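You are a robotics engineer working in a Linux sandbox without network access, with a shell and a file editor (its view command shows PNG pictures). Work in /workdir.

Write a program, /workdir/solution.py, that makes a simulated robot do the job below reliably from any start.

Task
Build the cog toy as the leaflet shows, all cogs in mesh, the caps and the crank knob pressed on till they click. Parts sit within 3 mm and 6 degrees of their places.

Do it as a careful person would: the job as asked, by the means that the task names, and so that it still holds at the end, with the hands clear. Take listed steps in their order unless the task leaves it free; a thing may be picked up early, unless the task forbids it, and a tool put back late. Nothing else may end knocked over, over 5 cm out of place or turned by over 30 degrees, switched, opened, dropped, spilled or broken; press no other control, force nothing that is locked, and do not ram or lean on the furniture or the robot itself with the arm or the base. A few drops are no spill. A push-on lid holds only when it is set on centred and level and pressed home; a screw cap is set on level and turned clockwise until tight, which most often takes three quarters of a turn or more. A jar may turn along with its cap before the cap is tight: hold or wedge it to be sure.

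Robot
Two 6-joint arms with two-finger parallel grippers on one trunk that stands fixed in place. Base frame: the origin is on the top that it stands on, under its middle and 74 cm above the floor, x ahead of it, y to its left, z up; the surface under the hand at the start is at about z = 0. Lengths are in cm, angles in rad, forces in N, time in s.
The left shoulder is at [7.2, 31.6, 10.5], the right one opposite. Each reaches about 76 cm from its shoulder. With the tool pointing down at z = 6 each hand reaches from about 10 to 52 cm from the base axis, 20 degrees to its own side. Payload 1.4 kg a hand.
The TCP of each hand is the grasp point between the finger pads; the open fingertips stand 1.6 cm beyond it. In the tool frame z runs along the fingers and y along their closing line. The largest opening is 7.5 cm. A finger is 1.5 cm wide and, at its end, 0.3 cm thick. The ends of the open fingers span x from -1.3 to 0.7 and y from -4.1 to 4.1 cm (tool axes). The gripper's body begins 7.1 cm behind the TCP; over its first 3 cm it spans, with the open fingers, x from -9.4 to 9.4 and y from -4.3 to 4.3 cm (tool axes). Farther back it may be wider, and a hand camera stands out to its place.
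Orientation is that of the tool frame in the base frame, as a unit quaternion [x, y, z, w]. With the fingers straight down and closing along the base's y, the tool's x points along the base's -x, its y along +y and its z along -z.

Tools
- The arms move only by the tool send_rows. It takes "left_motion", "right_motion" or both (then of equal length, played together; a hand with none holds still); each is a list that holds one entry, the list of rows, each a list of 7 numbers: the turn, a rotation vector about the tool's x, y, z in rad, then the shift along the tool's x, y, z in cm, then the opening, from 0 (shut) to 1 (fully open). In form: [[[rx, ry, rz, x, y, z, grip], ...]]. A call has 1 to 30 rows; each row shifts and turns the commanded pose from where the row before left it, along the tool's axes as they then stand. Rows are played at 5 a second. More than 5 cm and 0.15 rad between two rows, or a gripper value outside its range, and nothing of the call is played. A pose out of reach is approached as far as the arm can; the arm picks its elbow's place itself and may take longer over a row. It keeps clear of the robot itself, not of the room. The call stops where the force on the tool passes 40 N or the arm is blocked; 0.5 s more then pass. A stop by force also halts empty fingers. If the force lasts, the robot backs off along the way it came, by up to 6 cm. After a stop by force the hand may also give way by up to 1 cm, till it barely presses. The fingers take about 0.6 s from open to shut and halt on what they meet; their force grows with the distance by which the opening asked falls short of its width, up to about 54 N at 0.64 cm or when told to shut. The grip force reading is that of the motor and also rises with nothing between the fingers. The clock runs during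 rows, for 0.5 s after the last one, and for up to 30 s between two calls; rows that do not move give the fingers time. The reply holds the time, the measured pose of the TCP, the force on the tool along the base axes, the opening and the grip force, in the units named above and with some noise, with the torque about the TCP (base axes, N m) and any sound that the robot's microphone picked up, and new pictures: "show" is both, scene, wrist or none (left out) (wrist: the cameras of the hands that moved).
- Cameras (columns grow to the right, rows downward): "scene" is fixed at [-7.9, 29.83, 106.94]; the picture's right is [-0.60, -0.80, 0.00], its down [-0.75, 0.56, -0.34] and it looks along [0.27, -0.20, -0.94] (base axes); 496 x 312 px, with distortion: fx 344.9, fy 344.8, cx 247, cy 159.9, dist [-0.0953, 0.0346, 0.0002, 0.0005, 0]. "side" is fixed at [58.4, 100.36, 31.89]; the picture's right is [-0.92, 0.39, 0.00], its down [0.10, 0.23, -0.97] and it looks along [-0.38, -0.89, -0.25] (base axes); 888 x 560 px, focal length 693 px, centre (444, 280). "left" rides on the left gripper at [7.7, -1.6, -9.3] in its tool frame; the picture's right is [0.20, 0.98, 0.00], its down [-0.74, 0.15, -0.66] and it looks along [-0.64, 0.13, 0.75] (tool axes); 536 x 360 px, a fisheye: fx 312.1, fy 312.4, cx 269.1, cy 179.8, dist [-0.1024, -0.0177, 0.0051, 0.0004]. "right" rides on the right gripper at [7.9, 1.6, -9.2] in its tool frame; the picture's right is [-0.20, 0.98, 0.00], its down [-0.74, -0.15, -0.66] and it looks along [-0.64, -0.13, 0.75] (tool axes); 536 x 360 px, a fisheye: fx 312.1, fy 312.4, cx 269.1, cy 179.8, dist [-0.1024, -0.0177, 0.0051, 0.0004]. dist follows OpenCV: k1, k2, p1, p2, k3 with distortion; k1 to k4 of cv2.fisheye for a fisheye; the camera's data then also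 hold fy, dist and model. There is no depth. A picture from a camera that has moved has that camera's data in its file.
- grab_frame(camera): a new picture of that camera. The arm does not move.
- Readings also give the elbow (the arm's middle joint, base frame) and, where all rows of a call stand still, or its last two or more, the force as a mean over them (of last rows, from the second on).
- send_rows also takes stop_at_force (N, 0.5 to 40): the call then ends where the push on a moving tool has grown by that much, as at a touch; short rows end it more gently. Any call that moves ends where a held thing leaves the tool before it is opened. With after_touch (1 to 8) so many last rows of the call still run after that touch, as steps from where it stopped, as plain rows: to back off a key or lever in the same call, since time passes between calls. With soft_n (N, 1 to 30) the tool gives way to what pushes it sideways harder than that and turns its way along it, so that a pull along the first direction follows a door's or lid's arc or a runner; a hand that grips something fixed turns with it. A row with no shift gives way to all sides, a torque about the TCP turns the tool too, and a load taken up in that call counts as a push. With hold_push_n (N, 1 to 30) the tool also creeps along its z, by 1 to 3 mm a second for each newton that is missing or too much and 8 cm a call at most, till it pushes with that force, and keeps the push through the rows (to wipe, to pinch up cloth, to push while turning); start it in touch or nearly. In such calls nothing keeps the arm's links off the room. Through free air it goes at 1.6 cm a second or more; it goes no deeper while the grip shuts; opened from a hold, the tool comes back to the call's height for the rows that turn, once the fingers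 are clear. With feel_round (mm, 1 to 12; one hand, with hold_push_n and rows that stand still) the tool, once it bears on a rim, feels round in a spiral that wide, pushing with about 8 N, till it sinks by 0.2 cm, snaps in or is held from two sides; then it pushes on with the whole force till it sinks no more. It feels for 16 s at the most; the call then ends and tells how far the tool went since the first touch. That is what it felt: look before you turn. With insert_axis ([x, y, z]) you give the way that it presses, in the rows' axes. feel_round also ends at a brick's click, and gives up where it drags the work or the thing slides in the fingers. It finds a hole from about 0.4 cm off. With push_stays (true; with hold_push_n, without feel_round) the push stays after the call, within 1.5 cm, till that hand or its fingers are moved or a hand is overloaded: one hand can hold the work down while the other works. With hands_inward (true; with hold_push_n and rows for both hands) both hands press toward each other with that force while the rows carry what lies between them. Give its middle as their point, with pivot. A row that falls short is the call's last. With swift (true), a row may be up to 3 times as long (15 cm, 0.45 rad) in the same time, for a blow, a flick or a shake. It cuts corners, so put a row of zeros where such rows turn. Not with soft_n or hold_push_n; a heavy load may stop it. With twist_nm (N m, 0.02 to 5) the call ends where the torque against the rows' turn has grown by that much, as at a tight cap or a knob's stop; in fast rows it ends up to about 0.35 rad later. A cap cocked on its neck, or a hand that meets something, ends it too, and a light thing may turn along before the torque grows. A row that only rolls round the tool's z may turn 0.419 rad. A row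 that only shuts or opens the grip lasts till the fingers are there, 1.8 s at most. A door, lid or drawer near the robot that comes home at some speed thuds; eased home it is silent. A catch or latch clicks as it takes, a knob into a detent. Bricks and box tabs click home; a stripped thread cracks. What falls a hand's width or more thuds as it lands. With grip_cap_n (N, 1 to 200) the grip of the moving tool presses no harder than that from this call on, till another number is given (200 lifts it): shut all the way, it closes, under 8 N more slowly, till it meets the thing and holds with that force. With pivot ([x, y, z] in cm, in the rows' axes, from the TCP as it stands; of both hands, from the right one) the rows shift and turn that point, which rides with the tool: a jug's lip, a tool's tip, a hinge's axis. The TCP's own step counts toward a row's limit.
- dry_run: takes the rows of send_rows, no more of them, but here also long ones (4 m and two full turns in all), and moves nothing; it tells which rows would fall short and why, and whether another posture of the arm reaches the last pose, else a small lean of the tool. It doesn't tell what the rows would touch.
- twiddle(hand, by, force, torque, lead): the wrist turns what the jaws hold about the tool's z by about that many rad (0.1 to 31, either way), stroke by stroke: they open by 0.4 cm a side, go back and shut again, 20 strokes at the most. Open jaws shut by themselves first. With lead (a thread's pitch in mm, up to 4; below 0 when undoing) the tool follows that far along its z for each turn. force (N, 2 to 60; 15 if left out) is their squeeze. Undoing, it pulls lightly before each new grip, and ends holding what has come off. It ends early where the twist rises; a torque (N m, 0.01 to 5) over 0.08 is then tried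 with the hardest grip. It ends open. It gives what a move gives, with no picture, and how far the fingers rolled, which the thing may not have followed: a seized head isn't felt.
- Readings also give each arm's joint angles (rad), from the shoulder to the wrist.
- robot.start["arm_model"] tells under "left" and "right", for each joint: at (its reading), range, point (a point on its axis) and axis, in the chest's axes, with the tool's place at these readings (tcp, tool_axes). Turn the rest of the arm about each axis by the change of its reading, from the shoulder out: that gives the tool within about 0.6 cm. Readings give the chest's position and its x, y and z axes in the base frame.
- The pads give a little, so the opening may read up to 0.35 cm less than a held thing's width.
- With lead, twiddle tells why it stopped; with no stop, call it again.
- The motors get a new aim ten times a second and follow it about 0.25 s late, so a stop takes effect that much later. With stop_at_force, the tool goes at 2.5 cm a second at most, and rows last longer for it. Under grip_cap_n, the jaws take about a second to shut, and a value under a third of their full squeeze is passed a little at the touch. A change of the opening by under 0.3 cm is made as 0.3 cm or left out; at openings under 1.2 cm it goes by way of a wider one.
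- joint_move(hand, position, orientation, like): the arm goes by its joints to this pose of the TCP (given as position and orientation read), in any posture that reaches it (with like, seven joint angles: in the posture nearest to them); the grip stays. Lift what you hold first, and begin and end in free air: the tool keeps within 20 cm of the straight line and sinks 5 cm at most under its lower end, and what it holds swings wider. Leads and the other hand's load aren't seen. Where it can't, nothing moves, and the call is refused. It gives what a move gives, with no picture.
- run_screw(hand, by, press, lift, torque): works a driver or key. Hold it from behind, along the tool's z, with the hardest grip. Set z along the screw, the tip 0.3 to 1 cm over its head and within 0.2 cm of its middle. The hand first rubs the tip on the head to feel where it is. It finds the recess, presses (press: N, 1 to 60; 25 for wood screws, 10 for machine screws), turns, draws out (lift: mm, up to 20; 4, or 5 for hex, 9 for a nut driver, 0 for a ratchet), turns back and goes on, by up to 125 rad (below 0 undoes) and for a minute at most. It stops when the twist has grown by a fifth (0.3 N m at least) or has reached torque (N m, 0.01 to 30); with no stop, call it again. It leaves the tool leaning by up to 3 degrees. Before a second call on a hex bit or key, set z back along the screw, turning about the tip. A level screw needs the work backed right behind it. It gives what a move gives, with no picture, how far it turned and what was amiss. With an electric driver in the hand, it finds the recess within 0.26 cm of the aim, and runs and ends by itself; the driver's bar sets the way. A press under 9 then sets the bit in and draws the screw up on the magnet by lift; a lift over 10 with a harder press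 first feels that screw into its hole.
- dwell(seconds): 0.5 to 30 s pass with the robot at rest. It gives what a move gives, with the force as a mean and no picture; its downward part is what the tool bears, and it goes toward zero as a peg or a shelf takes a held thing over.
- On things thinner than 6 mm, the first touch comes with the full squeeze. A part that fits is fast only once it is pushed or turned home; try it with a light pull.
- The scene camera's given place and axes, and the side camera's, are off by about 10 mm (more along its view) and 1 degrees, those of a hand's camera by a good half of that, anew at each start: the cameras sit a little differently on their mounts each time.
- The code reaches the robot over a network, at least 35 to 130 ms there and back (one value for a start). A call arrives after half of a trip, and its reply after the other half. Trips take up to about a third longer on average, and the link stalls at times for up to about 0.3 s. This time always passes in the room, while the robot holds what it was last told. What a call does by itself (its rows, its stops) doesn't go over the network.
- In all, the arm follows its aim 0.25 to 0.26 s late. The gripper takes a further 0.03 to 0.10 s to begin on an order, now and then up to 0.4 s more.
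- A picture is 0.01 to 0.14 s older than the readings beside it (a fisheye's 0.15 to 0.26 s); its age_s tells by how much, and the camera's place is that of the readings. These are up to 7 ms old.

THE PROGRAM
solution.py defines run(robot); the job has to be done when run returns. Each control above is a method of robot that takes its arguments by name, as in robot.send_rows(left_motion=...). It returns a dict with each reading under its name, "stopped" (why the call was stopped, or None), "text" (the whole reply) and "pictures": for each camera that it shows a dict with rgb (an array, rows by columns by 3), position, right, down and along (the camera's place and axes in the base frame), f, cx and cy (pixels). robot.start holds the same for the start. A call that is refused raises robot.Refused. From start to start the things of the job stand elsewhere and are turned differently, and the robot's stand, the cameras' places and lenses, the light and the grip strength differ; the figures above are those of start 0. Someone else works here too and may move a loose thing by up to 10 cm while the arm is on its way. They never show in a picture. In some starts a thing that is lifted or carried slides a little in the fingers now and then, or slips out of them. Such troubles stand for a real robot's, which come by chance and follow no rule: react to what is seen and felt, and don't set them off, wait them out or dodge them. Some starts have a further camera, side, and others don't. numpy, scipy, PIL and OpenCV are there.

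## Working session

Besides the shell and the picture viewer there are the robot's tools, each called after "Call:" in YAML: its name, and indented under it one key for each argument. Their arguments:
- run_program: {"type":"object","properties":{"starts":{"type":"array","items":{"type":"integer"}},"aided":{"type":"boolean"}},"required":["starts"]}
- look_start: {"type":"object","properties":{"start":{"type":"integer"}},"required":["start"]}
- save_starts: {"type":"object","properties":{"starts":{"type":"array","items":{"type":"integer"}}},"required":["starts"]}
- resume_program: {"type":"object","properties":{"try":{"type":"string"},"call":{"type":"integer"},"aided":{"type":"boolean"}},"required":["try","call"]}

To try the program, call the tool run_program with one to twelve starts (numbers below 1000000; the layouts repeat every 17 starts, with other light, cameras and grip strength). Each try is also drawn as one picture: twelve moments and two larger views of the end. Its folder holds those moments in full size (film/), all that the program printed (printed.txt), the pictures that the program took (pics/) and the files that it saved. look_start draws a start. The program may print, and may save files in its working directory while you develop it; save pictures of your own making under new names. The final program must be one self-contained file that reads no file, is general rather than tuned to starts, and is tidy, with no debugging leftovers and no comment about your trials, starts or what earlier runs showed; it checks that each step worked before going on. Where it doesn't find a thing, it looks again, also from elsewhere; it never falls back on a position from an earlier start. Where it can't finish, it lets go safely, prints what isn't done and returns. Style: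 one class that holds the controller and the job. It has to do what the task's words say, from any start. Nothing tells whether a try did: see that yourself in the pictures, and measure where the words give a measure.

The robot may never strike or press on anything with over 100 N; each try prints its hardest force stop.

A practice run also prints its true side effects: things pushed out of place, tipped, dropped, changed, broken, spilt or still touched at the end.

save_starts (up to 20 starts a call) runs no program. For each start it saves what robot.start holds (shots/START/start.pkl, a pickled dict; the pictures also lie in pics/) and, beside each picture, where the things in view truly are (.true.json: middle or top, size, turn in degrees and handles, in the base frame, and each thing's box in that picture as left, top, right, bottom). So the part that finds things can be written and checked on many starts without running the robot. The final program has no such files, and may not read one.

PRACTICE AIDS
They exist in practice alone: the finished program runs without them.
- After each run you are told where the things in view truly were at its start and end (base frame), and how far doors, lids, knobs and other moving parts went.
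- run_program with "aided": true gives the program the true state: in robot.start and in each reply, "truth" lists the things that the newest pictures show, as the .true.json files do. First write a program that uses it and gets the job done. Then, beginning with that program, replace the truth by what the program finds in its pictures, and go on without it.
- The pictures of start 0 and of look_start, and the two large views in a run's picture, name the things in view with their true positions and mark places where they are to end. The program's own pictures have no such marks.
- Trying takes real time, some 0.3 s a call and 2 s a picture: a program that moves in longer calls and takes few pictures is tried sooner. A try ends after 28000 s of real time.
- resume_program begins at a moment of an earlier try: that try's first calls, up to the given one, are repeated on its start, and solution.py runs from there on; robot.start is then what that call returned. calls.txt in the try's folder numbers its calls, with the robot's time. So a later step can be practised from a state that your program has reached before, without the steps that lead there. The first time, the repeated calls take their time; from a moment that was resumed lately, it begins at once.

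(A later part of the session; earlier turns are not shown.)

Call:
run_program:
  starts: [34,35,36,37,38,39,40,41,42]

```text
start 34: the program ran to its end; ended at 533 s after 353 calls; force stops 0; side effects: none; picture: runs/026_start34/film.png
truly, at the start (base frame, cm): cog board middle [30.8, 21.1, 3.7], turned -82.0 degrees; red cog middle [16.3, -11.4, 1.1], turned 36.0 degrees; tall spacer middle [19.4, 59.5, 1.2], turned 150.0 degrees; yellow cog middle [13.2, 9.7, 1.4], turned 172.0 degrees; short spacer middle [49.7, 50.8, 0.5], turned -96.0 degrees; green cog middle [41.3, -0.9, 1.1], turned 9.0 degrees; short spacer middle [16.8, 18.0, 0.5], turned 142.0 degrees; blue cog middle [28.6, 45.5, 1.1], turned -111.0 degrees; short spacer middle [4.2, 8.7, 0.5], turned 146.0 degrees; purple cog middle [20.7, -23.9, 1.1], turned 122.0 degrees; short spacer middle [31.1, -30.2, 0.5], turned 15.0 degrees; axle cap middle [35.7, 58.7, 0.8], turned 93.0 degrees; axle cap middle [47.1, 38.9, 0.8], turned -16.0 degrees; axle cap middle [39.9, 46.3, 0.8], turned 10.0 degrees; axle cap middle [53.4, -18.2, 0.8], turned 172.0 degrees; axle cap middle [28.0, -14.8, 0.8], turned 52.0 degrees
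truly, at the end (base frame, cm): cog board middle [30.8, 21.1, 3.7], turned -82.0 degrees; red cog middle [30.4, 30.0, 5.5], turned 51.0 degrees; tall spacer middle [30.5, 29.9, 3.2], turned 89.0 degrees; yellow cog middle [28.7, 24.2, 4.3], turned -170.0 degrees; short spacer middle [31.3, 15.9, 2.5], turned 28.0 degrees; green cog middle [33.7, 20.9, 4.0], turned 171.0 degrees; short spacer middle [28.7, 24.2, 2.5], turned 147.0 degrees; blue cog middle [31.2, 15.9, 4.0], turned 173.0 degrees; short spacer middle [33.8, 20.9, 2.5], turned 144.0 degrees; purple cog middle [34.7, 11.6, 4.0], turned 90.0 degrees; short spacer middle [34.7, 11.6, 2.5], turned 65.0 degrees; axle cap middle [28.7, 24.2, 6.4], turned -20.0 degrees; axle cap middle [33.8, 20.9, 5.9], turned -128.0 degrees; axle cap middle [30.5, 30.0, 7.4], turned -12.0 degrees; axle cap middle [34.8, 11.6, 5.9], turned -153.0 degrees; axle cap middle [31.2, 16.0, 5.9], turned 46.0 degrees
The cog toy is built.

start 35: the program ran to its end; ended at 638 s after 422 calls; force stops 0; side effects: none; picture: runs/026_start35/film.png
truly, at the start (base frame, cm): cog board middle [26.5, -12.8, 3.7], turned -92.0 degrees; red cog middle [22.0, -36.6, 1.1], turned 11.0 degrees; tall spacer middle [9.5, 10.4, 1.2], turned -100.0 degrees; yellow cog middle [11.3, -3.6, 1.4], turned -73.0 degrees; short spacer middle [28.8, 13.9, 0.5], turned -50.0 degrees; green cog middle [32.9, -37.4, 1.1], turned -152.0 degrees; short spacer middle [42.7, -0.3, 0.5], turned -28.0 degrees; blue cog middle [33.8, 29.2, 1.1], turned 119.0 degrees; short spacer middle [41.0, -33.6, 0.5], turned 111.0 degrees; purple cog middle [53.6, -48.8, 1.1], turned -124.0 degrees; short spacer middle [49.1, -16.0, 0.5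], turned 61.0 degrees; axle cap middle [48.2, 8.2, 0.8], turned -8.0 degrees; axle cap middle [42.9, 11.3, 0.8], turned 0.0 degrees; axle cap middle [47.1, 29.4, 0.8], turned -46.0 degrees; axle cap middle [32.1, -47.1, 0.8], turned 165.0 degrees; axle cap middle [54.9, -39.6, 0.8], turned 4.0 degrees
truly, at the end (base frame, cm): cog board middle [26.5, -12.8, 3.7], turned -92.0 degrees; red cog middle [27.6, -4.1, 5.5], turned 102.0 degrees; tall spacer middle [27.6, -4.0, 3.2], turned -178.0 degrees; yellow cog middle [24.9, -9.5, 4.3], turned -85.0 degrees; green cog middle [29.4, -13.6, 4.0], turned -107.0 degrees; short spacer middle [26.1, -18.0, 2.5], turned -71.0 degrees; blue cog middle [26.0, -18.0, 4.0], turned 52.0 degrees; short spacer middle [24.9, -9.5, 2.5], turned 158.0 degrees; purple cog middle [28.9, -22.8, 4.0], turned -139.0 degrees; short spacer middle [29.4, -13.5, 2.5], turned -29.0 degrees; axle cap middle [28.9, -22.8, 5.9], turned -68.0 degrees; axle cap middle [26.1, -18.0, 5.9], turned -102.0 degrees; axle cap middle [24.8, -9.5, 6.4], turned 149.0 degrees; axle cap middle [27.6, -4.0, 7.4], turned -90.0 degrees; axle cap middle [29.4, -13.5, 5.9], turned -129.0 degrees; crank knob middle [27.0, -1.4, 7.6], turned 51.0 degrees
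The cog toy is built.

start 36: the program ran to its end; ended at 655 s after 441 calls; force stops 0; side effects: none; picture: runs/026_start36/film.png
truly, at the start (base frame, cm): cog board middle [22.9, -0.6, 3.7], turned -103.0 degrees; red cog middle [46.7, -36.4, 1.1], turned -103.0 degrees; tall spacer middle [8.8, 14.0, 1.2], turned -39.0 degrees; yellow cog middle [40.3, 9.1, 1.4], turned -106.0 degrees; short spacer middle [38.9, 36.5, 0.5], turned -115.0 degrees; green cog middle [39.4, -24.8, 1.1], turned 0.0 degrees; short spacer middle [11.9, 23.5, 0.5], turned 74.0 degrees; blue cog middle [18.1, 41.3, 1.1], turned 75.0 degrees; short spacer middle [14.3, -29.1, 0.5], turned 34.0 degrees; purple cog middle [47.1, -6.9, 1.1], turned -62.0 degrees; short spacer middle [35.9, -31.2, 0.5], turned 150.0 degrees; axle cap middle [37.7, 30.8, 0.8], turned 150.0 degrees; axle cap middle [18.8, 23.6, 0.8], turned 91.0 degrees; axle cap middle [37.6, 22.6, 0.8], turned 176.0 degrees; axle cap middle [35.1, -38.7, 0.8], turned 165.0 degrees; axle cap middle [19.2, -20.4, 0.8], turned -146.0 degrees
truly, at the end (base frame, cm): cog board middle [22.9, -0.6, 3.7], turned -103.0 degrees; red cog middle [25.6, 7.8, 5.5], turned -47.0 degrees; tall spacer middle [25.7, 7.8, 3.2], turned -24.0 degrees; yellow cog middle [21.9, 3.0, 4.3], turned 132.0 degrees; short spacer middle [21.9, 3.0, 2.5], turned 171.0 degrees; green cog middle [25.7, -1.8, 4.0], turned 141.0 degrees; short spacer middle [21.5, -5.6, 2.5], turned -100.0 degrees; blue cog middle [21.5, -5.6, 4.0], turned -83.0 degrees; short spacer middle [23.4, -10.8, 2.5], turned 103.0 degrees; purple cog middle [23.3, -10.8, 4.0], turned 142.0 degrees; short spacer middle [25.7, -1.8, 2.5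], turned -68.0 degrees; axle cap middle [21.9, 3.0, 6.4], turned 94.0 degrees; axle cap middle [23.3, -10.9, 5.9], turned 109.0 degrees; axle cap middle [25.7, 7.8, 7.4], turned 150.0 degrees; axle cap middle [21.5, -5.6, 5.9], turned -116.0 degrees; axle cap middle [25.6, -1.8, 5.9], turned -101.0 degrees
The cog toy is built.
92 left hand out of reach, approached as far as the arm can; 109 right hand out of reach, approached as far as the arm ca

start 37: the program ran to its end; ended at 558 s after 369 calls; force stops 0; side effects: none; picture: runs/026_start37/film.png
truly, at the start (base frame, cm): cog board middle [28.8, 19.7, 3.7], turned -88.0 degrees; red cog middle [18.7, -3.3, 1.1], turned -100.0 degrees; tall spacer middle [19.6, 48.5, 1.2], turned 132.0 degrees; yellow cog middle [44.8, 30.1, 1.4], turned 127.0 degrees; short spacer middle [36.7, 58.8, 0.5], turned 144.0 degrees; green cog middle [12.6, -16.7, 1.1], turned 49.0 degrees; short spacer middle [37.5, 52.6, 0.5], turned 180.0 degrees; blue cog middle [8.0, 44.8, 1.1], turned -14.0 degrees; short spacer middle [39.4, -0.2, 0.5], turned 115.0 degrees; purple cog middle [51.3, -11.3, 1.1], turned -170.0 degrees; axle cap middle [44.9, 40.5, 0.8], turned 120.0 degrees; axle cap middle [8.8, 55.1, 0.8], turned -174.0 degrees; axle cap middle [25.8, 52.1, 0.8], turned 178.0 degrees; axle cap middle [29.4, -7.7, 0.8], turned -26.0 degrees; axle cap middle [40.9, 9.8, 0.8], turned 137.0 degrees; crank knob middle [46.5, 17.9, 0.9], turned 57.0 degrees
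truly, at the end (base frame, cm): cog board middle [28.8, 19.7, 3.7], turned -88.0 degrees; red cog middle [29.3, 28.6, 5.5], turned 1.0 degrees; tall spacer middle [29.3, 28.5, 3.2], turned 102.0 degrees; yellow cog middle [27.0, 23.0, 4.3], turned 135.0 degrees; short spacer middle [28.6, 14.6, 2.5], turned -39.0 degrees; green cog middle [31.7, 19.3, 4.0], turned 135.0 degrees; short spacer middle [31.7, 19.3, 2.5], turned 143.0 degrees; blue cog middle [28.7, 14.6, 4.0], turned 157.0 degrees; short spacer middle [31.7, 9.9, 2.5], turned 29.0 degrees; purple cog middle [31.7, 9.9, 4.0], turned -79.0 degrees; axle cap middle [28.6, 14.5, 5.9], turned 17.0 degrees; axle cap middle [26.9, 23.0, 6.4], turned 83.0 degrees; axle cap middle [29.3, 28.6, 7.4], turned 131.0 degrees; axle cap middle [31.7, 9.9, 5.9], turned -101.0 degrees; axle cap middle [31.7, 19.2, 5.9], turned 91.0 degrees; crank knob middle [32.0, 28.6, 7.6], turned 107.0 degrees
The cog toy is built.

start 38: the program ran to its end; ended at 656 s after 438 calls; force stops 0; side effects: none; picture: runs/026_start38/film.png
truly, at the start (base frame, cm): cog board middle [29.9, -13.5, 3.7], turned -90.0 degrees; red cog middle [14.3, -17.0, 1.1], turned -83.0 degrees; tall spacer middle [38.7, 14.7, 1.2], turned -175.0 degrees; yellow cog middle [34.6, 29.7, 1.4], turned -29.0 degrees; short spacer middle [40.1, 10.0, 0.5], turned -73.0 degrees; green cog middle [25.0, -52.8, 1.1], turned 26.0 degrees; short spacer middle [35.7, 5.4, 0.5], turned -39.0 degrees; blue cog middle [25.5, 14.6, 1.1], turned -29.0 degrees; short spacer middle [34.7, -33.4, 0.5], turned 160.0 degrees; purple cog middle [18.8, -36.3, 1.1], turned 144.0 degrees; short spacer middle [53.7, -43.0, 0.5], turned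 63.0 degrees; axle cap middle [44.1, 15.0, 0.8], turned -173.0 degrees; axle cap middle [18.0, -2.5, 0.8], turned -49.0 degrees; axle cap middle [17.8, 22.9, 0.8], turned -82.0 degrees; axle cap middle [34.7, -37.6, 0.8], turned 63.0 degrees; axle cap middle [46.3, -30.1, 0.8], turned 99.0 degrees
truly, at the end (base frame, cm): cog board middle [30.0, -13.8, 3.7], turned -89.0 degrees; red cog middle [30.7, -5.0, 5.5], turned 129.0 degrees; tall spacer middle [30.6, -5.0, 3.2], turned 157.0 degrees; yellow cog middle [28.2, -10.6, 4.3], turned 138.0 degrees; short spacer middle [32.8, -23.7, 2.5], turned -117.0 degrees; green cog middle [32.9, -14.4, 4.0], turned 127.0 degrees; short spacer middle [32.9, -14.3, 2.5], turned -162.0 degrees; blue cog middle [29.7, -19.0, 4.0], turned 102.0 degrees; short spacer middle [28.2, -10.6, 2.5], turned 162.0 degrees; purple cog middle [32.8, -23.7, 4.0], turned -158.0 degrees; short spacer middle [29.8, -19.0, 2.5], turned -10.0 degrees; axle cap middle [29.8, -19.0, 5.9], turned 173.0 degrees; axle cap middle [28.2, -10.6, 6.4], turned -93.0 degrees; axle cap middle [32.8, -23.7, 5.9], turned 133.0 degrees; axle cap middle [30.6, -5.0, 7.4], turned 66.0 degrees; axle cap middle [32.9, -14.4, 5.9], turned 160.0 degrees
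The cog toy is built.
147 the green cog slipped out of the fingers

start 39: the program ran to its end; ended at 638 s after 432 calls; force stops 0; side effects: none; picture: runs/026_start39/film.png
truly, at the start (base frame, cm): cog board middle [33.1, -11.7, 3.7], turned -92.0 degrees; red cog middle [21.9, -41.1, 1.1], turned -97.0 degrees; tall spacer middle [7.4, -8.1, 1.2], turned 75.0 degrees; yellow cog middle [25.1, 19.9, 1.4], turned 14.0 degrees; short spacer middle [49.8, -13.1, 0.5], turned -124.0 degrees; green cog middle [23.2, -58.0, 1.1], turned 75.0 degrees; short spacer middle [36.2, 34.6, 0.5], turned -158.0 degrees; blue cog middle [39.9, 15.9, 1.1], turned 111.0 degrees; short spacer middle [44.7, -25.1, 0.5], turned 152.0 degrees; purple cog middle [53.2, -52.7, 1.1], turned 73.0 degrees; short spacer middle [31.3, -30.5, 0.5], turned -41.0 degrees; axle cap middle [47.7, 4.0, 0.8], turned 16.0 degrees; axle cap middle [37.5, 23.6, 0.8], turned -109.0 degrees; axle cap middle [26.1, 28.1, 0.8], turned 66.0 degrees; axle cap middle [11.4, -16.0, 0.8], turned -138.0 degrees; axle cap middle [46.7, -56.0, 0.8], turned 22.0 degrees
truly, at the end (base frame, cm): cog board middle [33.1, -11.7, 3.7], turned -92.0 degrees; red cog middle [34.2, -3.0, 5.5], turned 37.0 degrees; tall spacer middle [34.2, -2.9, 3.2], turned 75.0 degrees; yellow cog middle [31.5, -8.3, 4.3], turned -85.0 degrees; short spacer middle [32.6, -16.9, 2.5], turned -4.0 degrees; green cog middle [35.9, -12.5, 4.0], turned 107.0 degrees; short spacer middle [35.3, -21.7, 2.5], turned 52.0 degrees; blue cog middle [32.6, -16.8, 4.0], turned 22.0 degrees; short spacer middle [31.5, -8.3, 2.5], turned -165.0 degrees; purple cog middle [35.3, -21.7, 4.0], turned -106.0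 degrees; short spacer middle [35.9, -12.4, 2.5], turned -36.0 degrees; axle cap middle [35.3, -21.7, 5.9], turned -106.0 degrees; axle cap middle [31.4, -8.4, 6.4], turned 130.0 degrees; axle cap middle [32.6, -16.9, 5.9], turned -26.0 degrees; axle cap middle [34.2, -3.0, 7.4], turned 130.0 degrees; axle cap middle [35.9, -12.5, 5.9], turned -175.0 degrees
The cog toy is built.

start 40: the program ran to its end; ended at 724 s after 468 calls; force stops 0; side effects: none; picture: runs/026_start40/film.png
truly, at the start (base frame, cm): cog board middle [37.0, -15.9, 3.7], turned -45.0 degrees; red cog middle [66.0, -43.9, 1.1], turned 162.0 degrees; tall spacer middle [44.6, -1.2, 1.2], turned -92.0 degrees; yellow cog middle [12.4, -6.3, 1.4], turned 157.0 degrees; short spacer middle [7.6, 7.2, 0.5], turned 19.0 degrees; green cog middle [55.4, -50.9, 1.1], turned 169.0 degrees; short spacer middle [21.8, 6.6, 0.5], turned -47.0 degrees; blue cog middle [15.2, 23.6, 1.1], turned -148.0 degrees; short spacer middle [42.7, -49.0, 0.5], turned 161.0 degrees; purple cog middle [40.9, -38.9, 1.1], turned 60.0 degrees; short spacer middle [58.6, -31.1, 0.5], turned -82.0 degrees; axle cap middle [37.6, 5.1, 0.8], turned -7.0 degrees; axle cap middle [37.0, 15.2, 0.8], turned -63.0 degrees; axle cap middle [28.5, 12.0, 0.8], turned -48.0 degrees; axle cap middle [67.5, -24.6, 0.8], turned -83.0 degrees; axle cap middle [52.4, -26.0, 0.8], turned 124.0 degrees
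truly, at the end (base frame, cm): cog board middle [37.0, -15.9, 3.7], turned -45.0 degrees; red cog middle [31.3, -9.2, 5.5], turned -74.0 degrees; tall spacer middle [31.3, -9.2, 3.2], turned -179.0 degrees; yellow cog middle [33.4, -14.8, 4.3], turned 50.0 degrees; short spacer middle [40.5, -19.8, 2.5], turned 12.0 degrees; green cog middle [39.5, -14.4, 4.0], turned 99.0 degrees; short spacer middle [33.4, -14.8, 2.5], turned -157.0 degrees; blue cog middle [40.5, -19.8, 4.0], turned 142.0 degrees; short spacer middle [39.5, -14.3, 2.5], turned -141.0 degrees; purple cog middle [46.0, -21.1, 4.0], turned -72.0 degrees; short spacer middle [45.9, -21.0, 2.5], turned -94.0 degrees; axle cap middle [31.3, -9.2, 7.4], turned -114.0 degrees; axle cap middle [40.5, -19.8, 5.9], turned -80.0 degrees; axle cap middle [39.5, -14.3, 5.9], turned -168.0 degrees; axle cap middle [45.9, -21.0, 5.9], turned 5.0 degrees; axle cap middle [33.4, -14.9, 6.4], turned -117.0 degrees
The cog toy is built.

start 41: the program ran to its end; ended at 608 s after 399 calls; force stops 0; side effects: none; picture: runs/026_start41/film.png
truly, at the start (base frame, cm): cog board middle [26.2, -1.2, 3.7], turned -179.0 degrees; red cog middle [18.9, -23.7, 1.1], turned 62.0 degrees; tall spacer middle [15.1, 17.1, 1.2], turned -99.0 degrees; yellow cog middle [3.4, 14.7, 1.4], turned -151.0 degrees; short spacer middle [51.0, 22.3, 0.5], turned 55.0 degrees; green cog middle [59.9, -29.3, 1.1], turned 157.0 degrees; short spacer middle [36.4, 27.9, 0.5], turned -33.0 degrees; blue cog middle [31.7, 14.3, 1.1], turned 144.0 degrees; short spacer middle [44.0, -17.6, 0.5], turned 61.0 degrees; purple cog middle [24.5, -45.2, 1.1], turned 0.0 degrees; short spacer middle [29.3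, -14.7, 0.5], turned -170.0 degrees; axle cap middle [44.7, -4.7, 0.8], turned 147.0 degrees; axle cap middle [41.8, 14.5, 0.8], turned 7.0 degrees; axle cap middle [46.0, 9.3, 0.8], turned -100.0 degrees; axle cap middle [49.0, -0.6, 0.8], turned -15.0 degrees; axle cap middle [34.1, -40.5, 0.8], turned -115.0 degrees
truly, at the end (base frame, cm): cog board middle [26.2, -1.2, 3.7], turned -179.0 degrees; red cog middle [35.0, -1.8, 5.5], turned -90.0 degrees; tall spacer middle [35.0, -1.9, 3.2], turned -8.0 degrees; yellow cog middle [29.5, 0.6, 4.3], turned -144.0 degrees; short spacer middle [21.0, -0.9, 2.5], turned -63.0 degrees; green cog middle [25.6, -4.0, 4.0], turned -125.0 degrees; short spacer middle [29.5, 0.6, 2.5], turned -76.0 degrees; blue cog middle [21.0, -0.9, 4.0], turned 117.0 degrees; short spacer middle [16.3, -3.9, 2.5], turned 7.0 degrees; purple cog middle [16.4, -4.0, 4.0], turned 92.0 degrees; axle cap middle [21.0, -0.9, 5.9], turned -179.0 degrees; axle cap middle [35.0, -1.9, 7.4], turned 85.0 degrees; axle cap middle [29.5, 0.6, 6.4], turned -39.0 degrees; axle cap middle [16.3, -3.9, 5.9], turned -27.0 degrees; axle cap middle [25.6, -4.1, 5.9], turned -39.0 degrees; crank knob middle [35.0, -4.6, 7.6], turned 27.0 degrees
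The cog toy is built.
349 the knob slipped out of the fingers

start 42: the program ran to its end; ended at 597 s after 398 calls; force stops 0; side effects: none; picture: runs/026_start42/film.png
truly, at the start (base frame, cm): cog board middle [29.3, -8.5, 3.7], turned -91.0 degrees; red cog middle [30.7, -31.0, 1.1], turned -89.0 degrees; tall spacer middle [37.7, 12.4, 1.2], turned -70.0 degrees; yellow cog middle [22.2, 14.6, 1.4], turned -79.0 degrees; short spacer middle [46.0, 9.2, 0.5], turned 131.0 degrees; green cog middle [40.4, -45.2, 1.1], turned 23.0 degrees; short spacer middle [39.2, 20.8, 0.5], turned -136.0 degrees; blue cog middle [26.7, 29.8, 1.1], turned 63.0 degrees; short spacer middle [39.7, -28.3, 0.5], turned -37.0 degrees; purple cog middle [47.6, -28.1, 1.1], turned 119.0 degrees; short spacer middle [20.0, -29.8, 0.5], turned -110.0 degrees; axle cap middle [8.2, 0.5, 0.8], turned -146.0 degrees; axle cap middle [47.6, 19.0, 0.8], turned -53.0 degrees; axle cap middle [17.5, 7.1, 0.8], turned -85.0 degrees; axle cap middle [42.1, -38.1, 0.8], turned -83.0 degrees; axle cap middle [43.2, -18.9, 0.8], turned 153.0 degrees
truly, at the end (base frame, cm): cog board middle [29.3, -8.5, 3.7], turned -91.0 degrees; red cog middle [30.3, 0.3, 5.5], turned 19.0 degrees; tall spacer middle [30.4, 0.3, 3.2], turned 4.0 degrees; yellow cog middle [27.6, -5.1, 4.3], turned 39.0 degrees; short spacer middle [31.7, -18.5, 2.5], turned 28.0 degrees; green cog middle [32.2, -9.2, 4.0], turned 80.0 degrees; blue cog middle [28.9, -13.7, 4.0], turned -133.0 degrees; short spacer middle [27.6, -5.1, 2.5], turned 15.0 degrees; purple cog middle [31.7, -18.5, 4.0], turned 47.0 degrees; short spacer middle [32.2, -9.1, 2.5], turned -33.0 degrees; axle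 cap middle [31.7, -18.5, 5.9], turned -24.0 degrees; axle cap middle [28.9, -13.7, 5.9], turned -68.0 degrees; axle cap middle [30.3, 0.3, 7.4], turned 18.0 degrees; axle cap middle [27.6, -5.1, 6.4], turned -9.0 degrees; axle cap middle [32.2, -9.2, 5.9], turned 169.0 degrees; crank knob middle [32.9, 1.2, 7.6], turned -54.0 degrees
The cog toy is built.
```

Call:
run_program:
  starts: [43,44,45,46,47,48,49,50]

```text
start 43: the program ran to its end; ended at 597 s after 388 calls; force stops 0; side effects: none; picture: runs/027_start43/film.png
truly, at the start (base frame, cm): cog board middle [27.5, -3.9, 3.7], turned -87.0 degrees; red cog middle [32.7, -39.2, 1.1], turned 104.0 degrees; tall spacer middle [16.7, 33.6, 1.2], turned -10.0 degrees; yellow cog middle [37.9, 39.1, 1.4], turned 72.0 degrees; short spacer middle [4.5, 13.2, 0.5], turned -36.0 degrees; green cog middle [9.9, -13.4, 1.1], turned -93.0 degrees; short spacer middle [16.6, 23.3, 0.5], turned 51.0 degrees; blue cog middle [52.0, 31.0, 1.1], turned 118.0 degrees; short spacer middle [41.8, 4.5, 0.5], turned 29.0 degrees; purple cog middle [36.4, -24.4, 1.1], turned -158.0 degrees; short spacer middle [21.3, -42.8, 0.5], turned -12.0 degrees; axle cap middle [27.3, 16.6, 0.8], turned 179.0 degrees; axle cap middle [34.9, 14.6, 0.8], turned -74.0 degrees; axle cap middle [42.9, -6.9, 0.8], turned -154.0 degrees; axle cap middle [41.0, -15.9, 0.8], turned 56.0 degrees; axle cap middle [11.7, -21.1, 0.8], turned 131.0 degrees
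truly, at the end (base frame, cm): cog board middle [29.5, -2.4, 3.7], turned -82.0 degrees; red cog middle [29.1, 6.4, 5.5], turned -151.0 degrees; tall spacer middle [29.1, 6.4, 3.2], turned 102.0 degrees; yellow cog middle [27.3, 0.6, 4.3], turned 7.0 degrees; green cog middle [32.4, -2.7, 4.0], turned -69.0 degrees; short spacer middle [33.6, -11.8, 2.5], turned -110.0 degrees; blue cog middle [30.0, -7.6, 4.0], turned 68.0 degrees; short spacer middle [32.5, -2.6, 2.5], turned 7.0 degrees; purple cog middle [33.6, -11.9, 4.0], turned -141.0 degrees; short spacer middle [27.3, 0.6, 2.5], turned 114.0 degrees; axle cap middle [29.0, 6.4, 7.4], turned -115.0 degrees; axle cap middle [29.9, -7.6, 5.9], turned -111.0 degrees; axle cap middle [32.5, -2.6, 5.9], turned 152.0 degrees; axle cap middle [27.3, 0.6, 6.4], turned 122.0 degrees; axle cap middle [33.6, -11.9, 5.9], turned -179.0 degrees; crank knob middle [26.7, 5.1, 7.6], turned -87.0 degrees
The cog toy is built.
107 the short spacer can not be put on as it is held; 335 the board was not where it had been

start 44: the program ran to its end; ended at 610 s after 400 calls; force stops 0; side effects: none; picture: runs/027_start44/film.png
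truly, at the start (base frame, cm): cog board middle [33.0, -13.5, 3.7], turned -179.0 degrees; red cog middle [41.8, -41.8, 1.1], turned 75.0 degrees; tall spacer middle [24.3, -0.9, 1.2], turned 82.0 degrees; yellow cog middle [31.2, 1.9, 1.4], turned 93.0 degrees; short spacer middle [38.1, 20.2, 0.5], turned 86.0 degrees; green cog middle [29.9, -60.3, 1.1], turned 111.0 degrees; short spacer middle [51.1, -25.2, 0.5], turned 76.0 degrees; blue cog middle [8.9, 10.4, 1.1], turned -42.0 degrees; short spacer middle [52.9, -54.5, 0.5], turned -118.0 degrees; purple cog middle [8.3, -61.6, 1.1], turned -168.0 degrees; short spacer middle [16.0, -29.6, 0.5], turned -35.0 degrees; axle cap middle [15.7, 23.6, 0.8], turned -115.0 degrees; axle cap middle [9.4, -11.3, 0.8], turned -17.0 degrees; axle cap middle [27.6, 13.6, 0.8], turned 134.0 degrees; axle cap middle [25.4, -34.8, 0.8], turned 162.0 degrees; axle cap middle [42.6, -53.1, 0.8], turned 10.0 degrees
truly, at the end (base frame, cm): cog board middle [33.1, -13.6, 3.7], turned -179.0 degrees; red cog middle [41.9, -14.3, 5.5], turned 166.0 degrees; yellow cog middle [36.3, -11.9, 4.3], turned 31.0 degrees; short spacer middle [27.8, -13.4, 2.5], turned -74.0 degrees; green cog middle [32.4, -16.5, 4.0], turned -161.0 degrees; short spacer middle [36.3, -11.8, 2.5], turned 151.0 degrees; blue cog middle [27.8, -13.4, 4.0], turned -29.0 degrees; purple cog middle [23.1, -16.4, 4.0], turned -61.0 degrees; short spacer middle [23.1, -16.4, 2.5], turned 28.0 degrees; axle cap middle [27.9, -13.4, 5.9], turned 64.0 degrees; axle cap middle [23.2, -16.4, 5.9], turned 14.0 degrees; axle cap middle [32.5, -16.5, 5.9], turned 134.0 degrees; axle cap middle [36.3, -11.8, 6.4], turned -151.0 degrees; axle cap middle [41.9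, -14.3, 7.4], turned 56.0 degrees; crank knob middle [39.2, -13.6, 7.6], turned -135.0 degrees; orange two-by-three brick middle [26.7, 74.1, 1.2], turned -89.0 degrees
The cog toy is built.
267 the cap slipped out of the fingers

start 45: the program ran to its end; ended at 606 s after 402 calls; force stops 0; side effects: none; picture: runs/027_start45/film.png
truly, at the start (base frame, cm): cog board middle [27.3, -11.8, 3.7], turned -93.0 degrees; red cog middle [38.1, -36.4, 1.1], turned 75.0 degrees; tall spacer middle [45.1, -17.7, 1.2], turned -79.0 degrees; yellow cog middle [31.1, 14.2, 1.4], turned 177.0 degrees; short spacer middle [50.8, 4.2, 0.5], turned 148.0 degrees; green cog middle [17.6, -44.8, 1.1], turned -165.0 degrees; short spacer middle [24.7, 31.4, 0.5], turned 125.0 degrees; blue cog middle [15.2, 21.1, 1.1], turned -103.0 degrees; short spacer middle [39.7, -51.1, 0.5], turned -178.0 degrees; purple cog middle [54.2, -38.5, 1.1], turned -47.0 degrees; short spacer middle [47.1, -50.6, 0.5], turned 37.0 degrees; axle cap middle [45.9, -6.0, 0.8], turned -36.0 degrees; axle cap middle [40.0, -12.2, 0.8], turned -12.0 degrees; axle cap middle [48.8, 14.0, 0.8], turned 37.0 degrees; axle cap middle [14.8, -29.7, 0.8], turned 72.0 degrees; axle cap middle [24.9, -44.2, 0.8], turned -57.0 degrees
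truly, at the end (base frame, cm): cog board middle [27.3, -11.8, 3.7], turned -93.0 degrees; red cog middle [28.5, -3.0, 5.5], turned -93.0 degrees; tall spacer middle [28.5, -3.0, 3.2], turned -11.0 degrees; yellow cog middle [25.6, -8.4, 4.3], turned 73.0 degrees; short spacer middle [29.4, -21.8, 2.5], turned -174.0 degrees; green cog middle [30.2, -12.6, 4.0], turned 62.0 degrees; short spacer middle [26.7, -16.9, 2.5], turned -134.0 degrees; blue cog middle [26.6, -16.9, 4.0], turned -158.0 degrees; short spacer middle [25.7, -8.3, 2.5], turned -161.0 degrees; purple cog middle [29.4, -21.8, 4.0], turned -66.0 degrees; short spacer middle [30.1, -12.6, 2.5], turned 105.0 degrees; axle cap middle [30.1, -12.5, 5.9], turned -115.0 degrees; axle cap middle [25.7, -8.4, 6.4], turned 15.0 degrees; axle cap middle [26.7, -16.9, 5.9], turned -146.0 degrees; axle cap middle [29.4, -21.8, 5.9], turned -153.0 degrees; axle cap middle [28.5, -3.0, 7.4], turned 32.0 degrees
The cog toy is built.
339 there is no clear way; 354 there is no clear way

start 46: the program ran to its end; ended at 516 s after 372 calls; force stops 0; side effects: none; picture: runs/027_start46/film.png
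truly, at the start (base frame, cm): cog board middle [28.7, 16.2, 3.7], turned -90.0 degrees; red cog middle [11.9, 1.2, 1.1], turned -108.0 degrees; tall spacer middle [45.9, 16.0, 1.2], turned 140.0 degrees; yellow cog middle [18.7, 42.7, 1.4], turned 133.0 degrees; short spacer middle [37.1, 50.4, 0.5], turned 38.0 degrees; green cog middle [16.9, -23.2, 1.1], turned -107.0 degrees; short spacer middle [15.9, 10.3, 0.5], turned 64.0 degrees; blue cog middle [39.6, 41.6, 1.1], turned 11.0 degrees; short spacer middle [45.0, 30.8, 0.5], turned 61.0 degrees; purple cog middle [41.5, -22.0, 1.1], turned -97.0 degrees; short spacer middle [41.4, 10.5, 0.5], turned -70.0 degrees; axle cap middle [31.4, 45.5, 0.8], turned -75.0 degrees; axle cap middle [27.0, 61.8, 0.8], turned 2.0 degrees; axle cap middle [47.0, 8.6, 0.8], turned 74.0 degrees; axle cap middle [29.5, -24.2, 0.8], turned 158.0 degrees; axle cap middle [18.1, -11.3, 0.8], turned 87.0 degrees
truly, at the end (base frame, cm): cog board middle [28.8, 16.2, 3.7], turned -90.0 degrees; red cog middle [29.6, 25.0, 5.5], turned -4.0 degrees; tall spacer middle [29.5, 25.1, 3.2], turned 111.0 degrees; yellow cog middle [26.9, 19.5, 4.3], turned -53.0 degrees; short spacer middle [28.4, 11.0, 2.5], turned -125.0 degrees; green cog middle [31.7, 15.6, 4.0], turned -75.0 degrees; blue cog middle [28.4, 11.0, 4.0], turned -127.0 degrees; short spacer middle [26.9, 19.6, 2.5], turned -21.0 degrees; purple cog middle [31.4, 6.3, 4.0], turned 158.0 degrees; short spacer middle [31.6, 15.7, 2.5], turned -35.0 degrees; axle cap middle [29.5, 25.0, 7.4], turned -118.0 degrees; axle cap middle [27.0, 19.5, 6.4], turned -88.0 degrees; axle cap middle [28.5, 11.0, 5.9], turned -31.0 degrees; axle cap middle [31.4, 6.3, 5.9],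 turned 99.0 degrees; axle cap middle [31.6, 15.6, 5.9], turned 68.0 degrees; crank knob middle [32.3, 24.8, 7.6], turned 97.0 degrees
The cog toy is built.

start 47: the program ran to its end; ended at 588 s after 373 calls; force stops 0; side effects: none; picture: runs/027_start47/film.png
truly, at the start (base frame, cm): cog board middle [29.2, -0.2, 3.7], turned -7.0 degrees; red cog middle [26.0, -28.9, 1.1], turned -120.0 degrees; tall spacer middle [42.6, 22.7, 1.2], turned 13.0 degrees; yellow cog middle [21.9, 18.2, 1.4], turned -81.0 degrees; short spacer middle [44.7, 16.4, 0.5], turned -61.0 degrees; green cog middle [50.5, -37.6, 1.1], turned -39.0 degrees; short spacer middle [25.7, 32.7, 0.5], turned 21.0 degrees; blue cog middle [35.2, 33.3, 1.1], turned 115.0 degrees; short spacer middle [37.4, -27.4, 0.5], turned -146.0 degrees; purple cog middle [16.4, -15.0, 1.1], turned 90.0 degrees; short spacer middle [50.5, -28.2, 0.5], turned 20.0 degrees; axle cap middle [33.4, 18.9, 0.8], turned 91.0 degrees; axle cap middle [45.4, 43.6, 0.8], turned -4.0 degrees; axle cap middle [25.4, 37.1, 0.8], turned -85.0 degrees; axle cap middle [36.2, -35.1, 0.8], turned 26.0 degrees; axle cap middle [32.4, -13.1, 0.8], turned 118.0 degrees
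truly, at the end (base frame, cm): cog board middle [29.2, -0.2, 3.7], turned -7.0 degrees; red cog middle [20.5, 1.6, 5.5], turned 8.0 degrees; tall spacer middle [20.5, 1.7, 3.2], turned -35.0 degrees; yellow cog middle [25.7, -1.6, 4.3], turned -131.0 degrees; short spacer middle [25.7, -1.6, 2.5], turned -127.0 degrees; green cog middle [30.1, 2.7, 4.0], turned 17.0 degrees; short spacer middle [30.1, 2.7, 2.5], turned 2.0 degrees; blue cog middle [34.3, -1.1, 4.0], turned -16.0 degrees; short spacer middle [34.3, -1.1, 2.5], turned -29.0 degrees; purple cog middle [39.3, 1.3, 4.0], turned 60.0 degrees; short spacer middle [39.3, 1.3, 2.5], turned 62.0 degrees; axle cap middle [20.5, 1.6, 7.4], turned 45.0 degrees; axle cap middle [30.1, 2.6, 5.9], turned -66.0 degrees; axle cap middle [25.7, -1.5, 6.4], turned -166.0 degrees; axle cap middle [39.4, 1.3, 5.9], turned 81.0 degrees; axle cap middle [34.3, -1.1, 5.9], turned -139.0 degrees
The cog toy is built.

start 48: the program ran to its end; ended at 696 s after 472 calls; force stops 0; side effects: none; picture: runs/027_start48/film.png
truly, at the start (base frame, cm): cog board middle [24.6, -16.0, 3.7], turned -86.0 degrees; red cog middle [15.1, -43.9, 1.1], turned 141.0 degrees; tall spacer middle [54.5, -1.8, 1.2], turned -69.0 degrees; yellow cog middle [0.6, -14.5, 1.4], turned 176.0 degrees; short spacer middle [24.5, 5.3, 0.5], turned 177.0 degrees; green cog middle [3.3, -56.8, 1.1], turned 105.0 degrees; short spacer middle [27.6, 13.1, 0.5], turned 27.0 degrees; blue cog middle [19.8, 15.1, 1.1], turned 35.0 degrees; short spacer middle [38.0, -25.9, 0.5], turned 71.0 degrees; purple cog middle [39.2, -60.1, 1.1], turned -139.0 degrees; short spacer middle [28.5, -50.6, 0.5], turned -151.0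 degrees; axle cap middle [6.4, 14.9, 0.8], turned -158.0 degrees; axle cap middle [13.1, 23.9, 0.8], turned 41.0 degrees; axle cap middle [37.4, -18.7, 0.8], turned -120.0 degrees; axle cap middle [44.3, -30.9, 0.8], turned -165.0 degrees; axle cap middle [29.4, -55.0, 0.8], turned -125.0 degrees
truly, at the end (base frame, cm): cog board middle [24.7, -16.0, 3.7], turned -87.0 degrees; red cog middle [24.9, -7.2, 5.5], turned -60.0 degrees; tall spacer middle [25.0, -7.2, 3.2], turned -123.0 degrees; yellow cog middle [22.7, -12.9, 4.3], turned 167.0 degrees; short spacer middle [27.6, -16.4, 2.5], turned -179.0 degrees; green cog middle [27.6, -16.4, 4.0], turned -54.0 degrees; short spacer middle [27.9, -25.7, 2.5], turned 109.0 degrees; blue cog middle [24.7, -21.2, 4.0], turned 16.0 degrees; short spacer middle [22.8, -12.8, 2.5], turned 109.0 degrees; purple cog middle [27.9, -25.7, 4.0], turned -90.0 degrees; short spacer middle [24.7, -21.2, 2.5], turned -126.0 degrees; axle cap middle [24.7, -21.2, 5.9], turned 160.0 degrees; axle cap middle [27.9, -25.8, 5.9], turned -18.0 degrees; axle cap middle [24.9, -7.2, 7.4], turned -88.0 degrees; axle cap middle [27.6, -16.5, 5.9], turned -44.0 degrees; axle cap middle [22.7, -12.8, 6.4], turned -34.0 degrees
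The cog toy is built.
306 there is no clear way; 316 there is no clear way; 370 there is no clear way

start 49: the program ran to its end; ended at 646 s after 461 calls; force stops 0; side effects: none; picture: runs/027_start49/film.png
truly, at the start (base frame, cm): cog board middle [29.9, -13.1, 3.7], turned -90.0 degrees; red cog middle [24.6, -53.1, 1.1], turned 3.0 degrees; tall spacer middle [42.6, -3.1, 1.2], turned 119.0 degrees; yellow cog middle [36.2, 12.6, 1.4], turned 12.0 degrees; short spacer middle [37.2, 4.9, 0.5], turned 76.0 degrees; green cog middle [18.9, -36.5, 1.1], turned -176.0 degrees; short spacer middle [12.0, 17.6, 0.5], turned -137.0 degrees; blue cog middle [35.5, 34.5, 1.1], turned -99.0 degrees; short spacer middle [15.7, -12.2, 0.5], turned -33.0 degrees; purple cog middle [37.5, -40.7, 1.1], turned 178.0 degrees; short spacer middle [24.2, -30.5, 0.5], turned -10.0 degrees; axle cap middle [49.8, 20.0, 0.8], turned -54.0 degrees; axle cap middle [19.6, 22.3, 0.8], turned 169.0 degrees; axle cap middle [24.0, 10.8, 0.8], turned -152.0 degrees; axle cap middle [48.4, -30.2, 0.8], turned -175.0 degrees; axle cap middle [47.2, -26.0, 0.8], turned 98.0 degrees
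truly, at the end (base frame, cm): cog board middle [29.9, -13.0, 3.7], turned -90.0 degrees; red cog middle [30.7, -4.3, 5.5], turned -18.0 degrees; tall spacer middle [30.8, -4.2, 3.2], turned 138.0 degrees; yellow cog middle [28.2, -9.8, 4.3], turned -16.0 degrees; short spacer middle [32.8, -13.6, 2.5], turned 62.0 degrees; green cog middle [32.8, -13.7, 4.0], turned -91.0 degrees; short spacer middle [29.6, -18.2, 2.5], turned 31.0 degrees; blue cog middle [29.6, -18.2, 4.0], turned 132.0 degrees; short spacer middle [28.2, -9.8, 2.5], turned -45.0 degrees; purple cog middle [32.5, -23.0, 4.0], turned -161.0 degrees; short spacer middle [32.6, -23.0, 2.5], turned -31.0 degrees; axle cap middle [32.6, -23.0, 5.9], turned -173.0 degrees; axle cap middle [29.6, -18.2, 5.9], turned 66.0 degrees; axle cap middle [32.8, -13.7, 5.9], turned -92.0 degrees; axle cap middle [28.2, -9.8, 6.4], turned -52.0 degrees; axle cap middle [30.7, -4.2, 7.4], turned 145.0 degrees
The cog toy is built.
94 the short spacer can not be put on as it is held; 98 the short spacer can not be put on as it is held; 125 there is no clear way; 139 there is no clear way; 149 there is no clear way

start 50: the program ran to its end; ended at 686 s after 439 calls; force stops 0; side effects: none; picture: runs/027_start50/film.png
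truly, at the start (base frame, cm): cog board middle [20.0, 4.6, 3.7], turned -88.0 degrees; red cog middle [14.0, -18.8, 1.1], turned 16.0 degrees; tall spacer middle [33.5, 9.4, 1.2], turned -174.0 degrees; yellow cog middle [36.5, 20.1, 1.4], turned 98.0 degrees; short spacer middle [41.5, 7.4, 0.5], turned 55.0 degrees; green cog middle [26.0, -35.9, 1.1], turned -109.0 degrees; short spacer middle [45.0, 49.6, 0.5], turned -153.0 degrees; blue cog middle [29.2, 47.7, 1.1], turned 39.0 degrees; short spacer middle [27.3, -14.4, 0.5], turned 35.0 degrees; purple cog middle [46.0, -31.5, 1.1], turned -4.0 degrees; short spacer middle [35.3, -23.0, 0.5], turned 155.0 degrees; axle cap middle [22.5, 33.5, 0.8], turned -53.0 degrees; axle cap middle [36.1, 34.0, 0.8], turned -71.0 degrees; axle cap middle [42.2, 2.4, 0.8], turned -27.0 degrees; axle cap middle [48.2, 14.2, 0.8], turned 72.0 degrees; axle cap middle [31.6, -0.9, 0.8], turned 14.0 degrees
truly, at the end (base frame, cm): cog board middle [20.0, 4.6, 3.7], turned -88.0 degrees; red cog middle [20.4, 13.5, 5.5], turned -6.0 degrees; tall spacer middle [20.5, 13.4, 3.2], turned 175.0 degrees; yellow cog middle [18.1, 7.8, 4.3], turned -37.0 degrees; short spacer middle [19.9, -0.6, 2.5], turned 33.0 degrees; green cog middle [22.9, 4.1, 4.0], turned -168.0 degrees; short spacer middle [22.9, -5.2, 2.5], turned 173.0 degrees; blue cog middle [19.9, -0.6, 4.0], turned 136.0 degrees; short spacer middle [22.9, 4.1, 2.5], turned -123.0 degrees; purple cog middle [22.9, -5.3, 4.0], turned -166.0 degrees; short spacer middle [18.1, 7.9, 2.5], turned -119.0 degrees; axle cap middle [18.1, 7.8, 6.4], turned -142.0 degrees; axle cap middle [20.5, 13.4, 7.4], turned -116.0 degrees; axle cap middle [19.8, -0.6, 5.9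], turned -119.0 degrees; axle cap middle [23.0, -5.2, 5.9], turned 89.0 degrees; axle cap middle [22.9, 4.1, 5.9], turned 75.0 degrees
The cog toy is built.
```

```bash
cd /workdir; ls runs/026_start34 runs/026_start34/film | grep -v state_ | tr '\n' ' '
```

```text
runs/026_start34: calls.txt film film.png log.txt pics printed.txt replies.pkl solution.py  runs/026_start34/film: 00_0s.png 01_27s.png 02_56s.png 03_86s.png 04_110s.png 05_140s.png 06_177s.png 07_222s.png 08_276s.png 09_361s.png 10_453s.png 11_533s.png 
```

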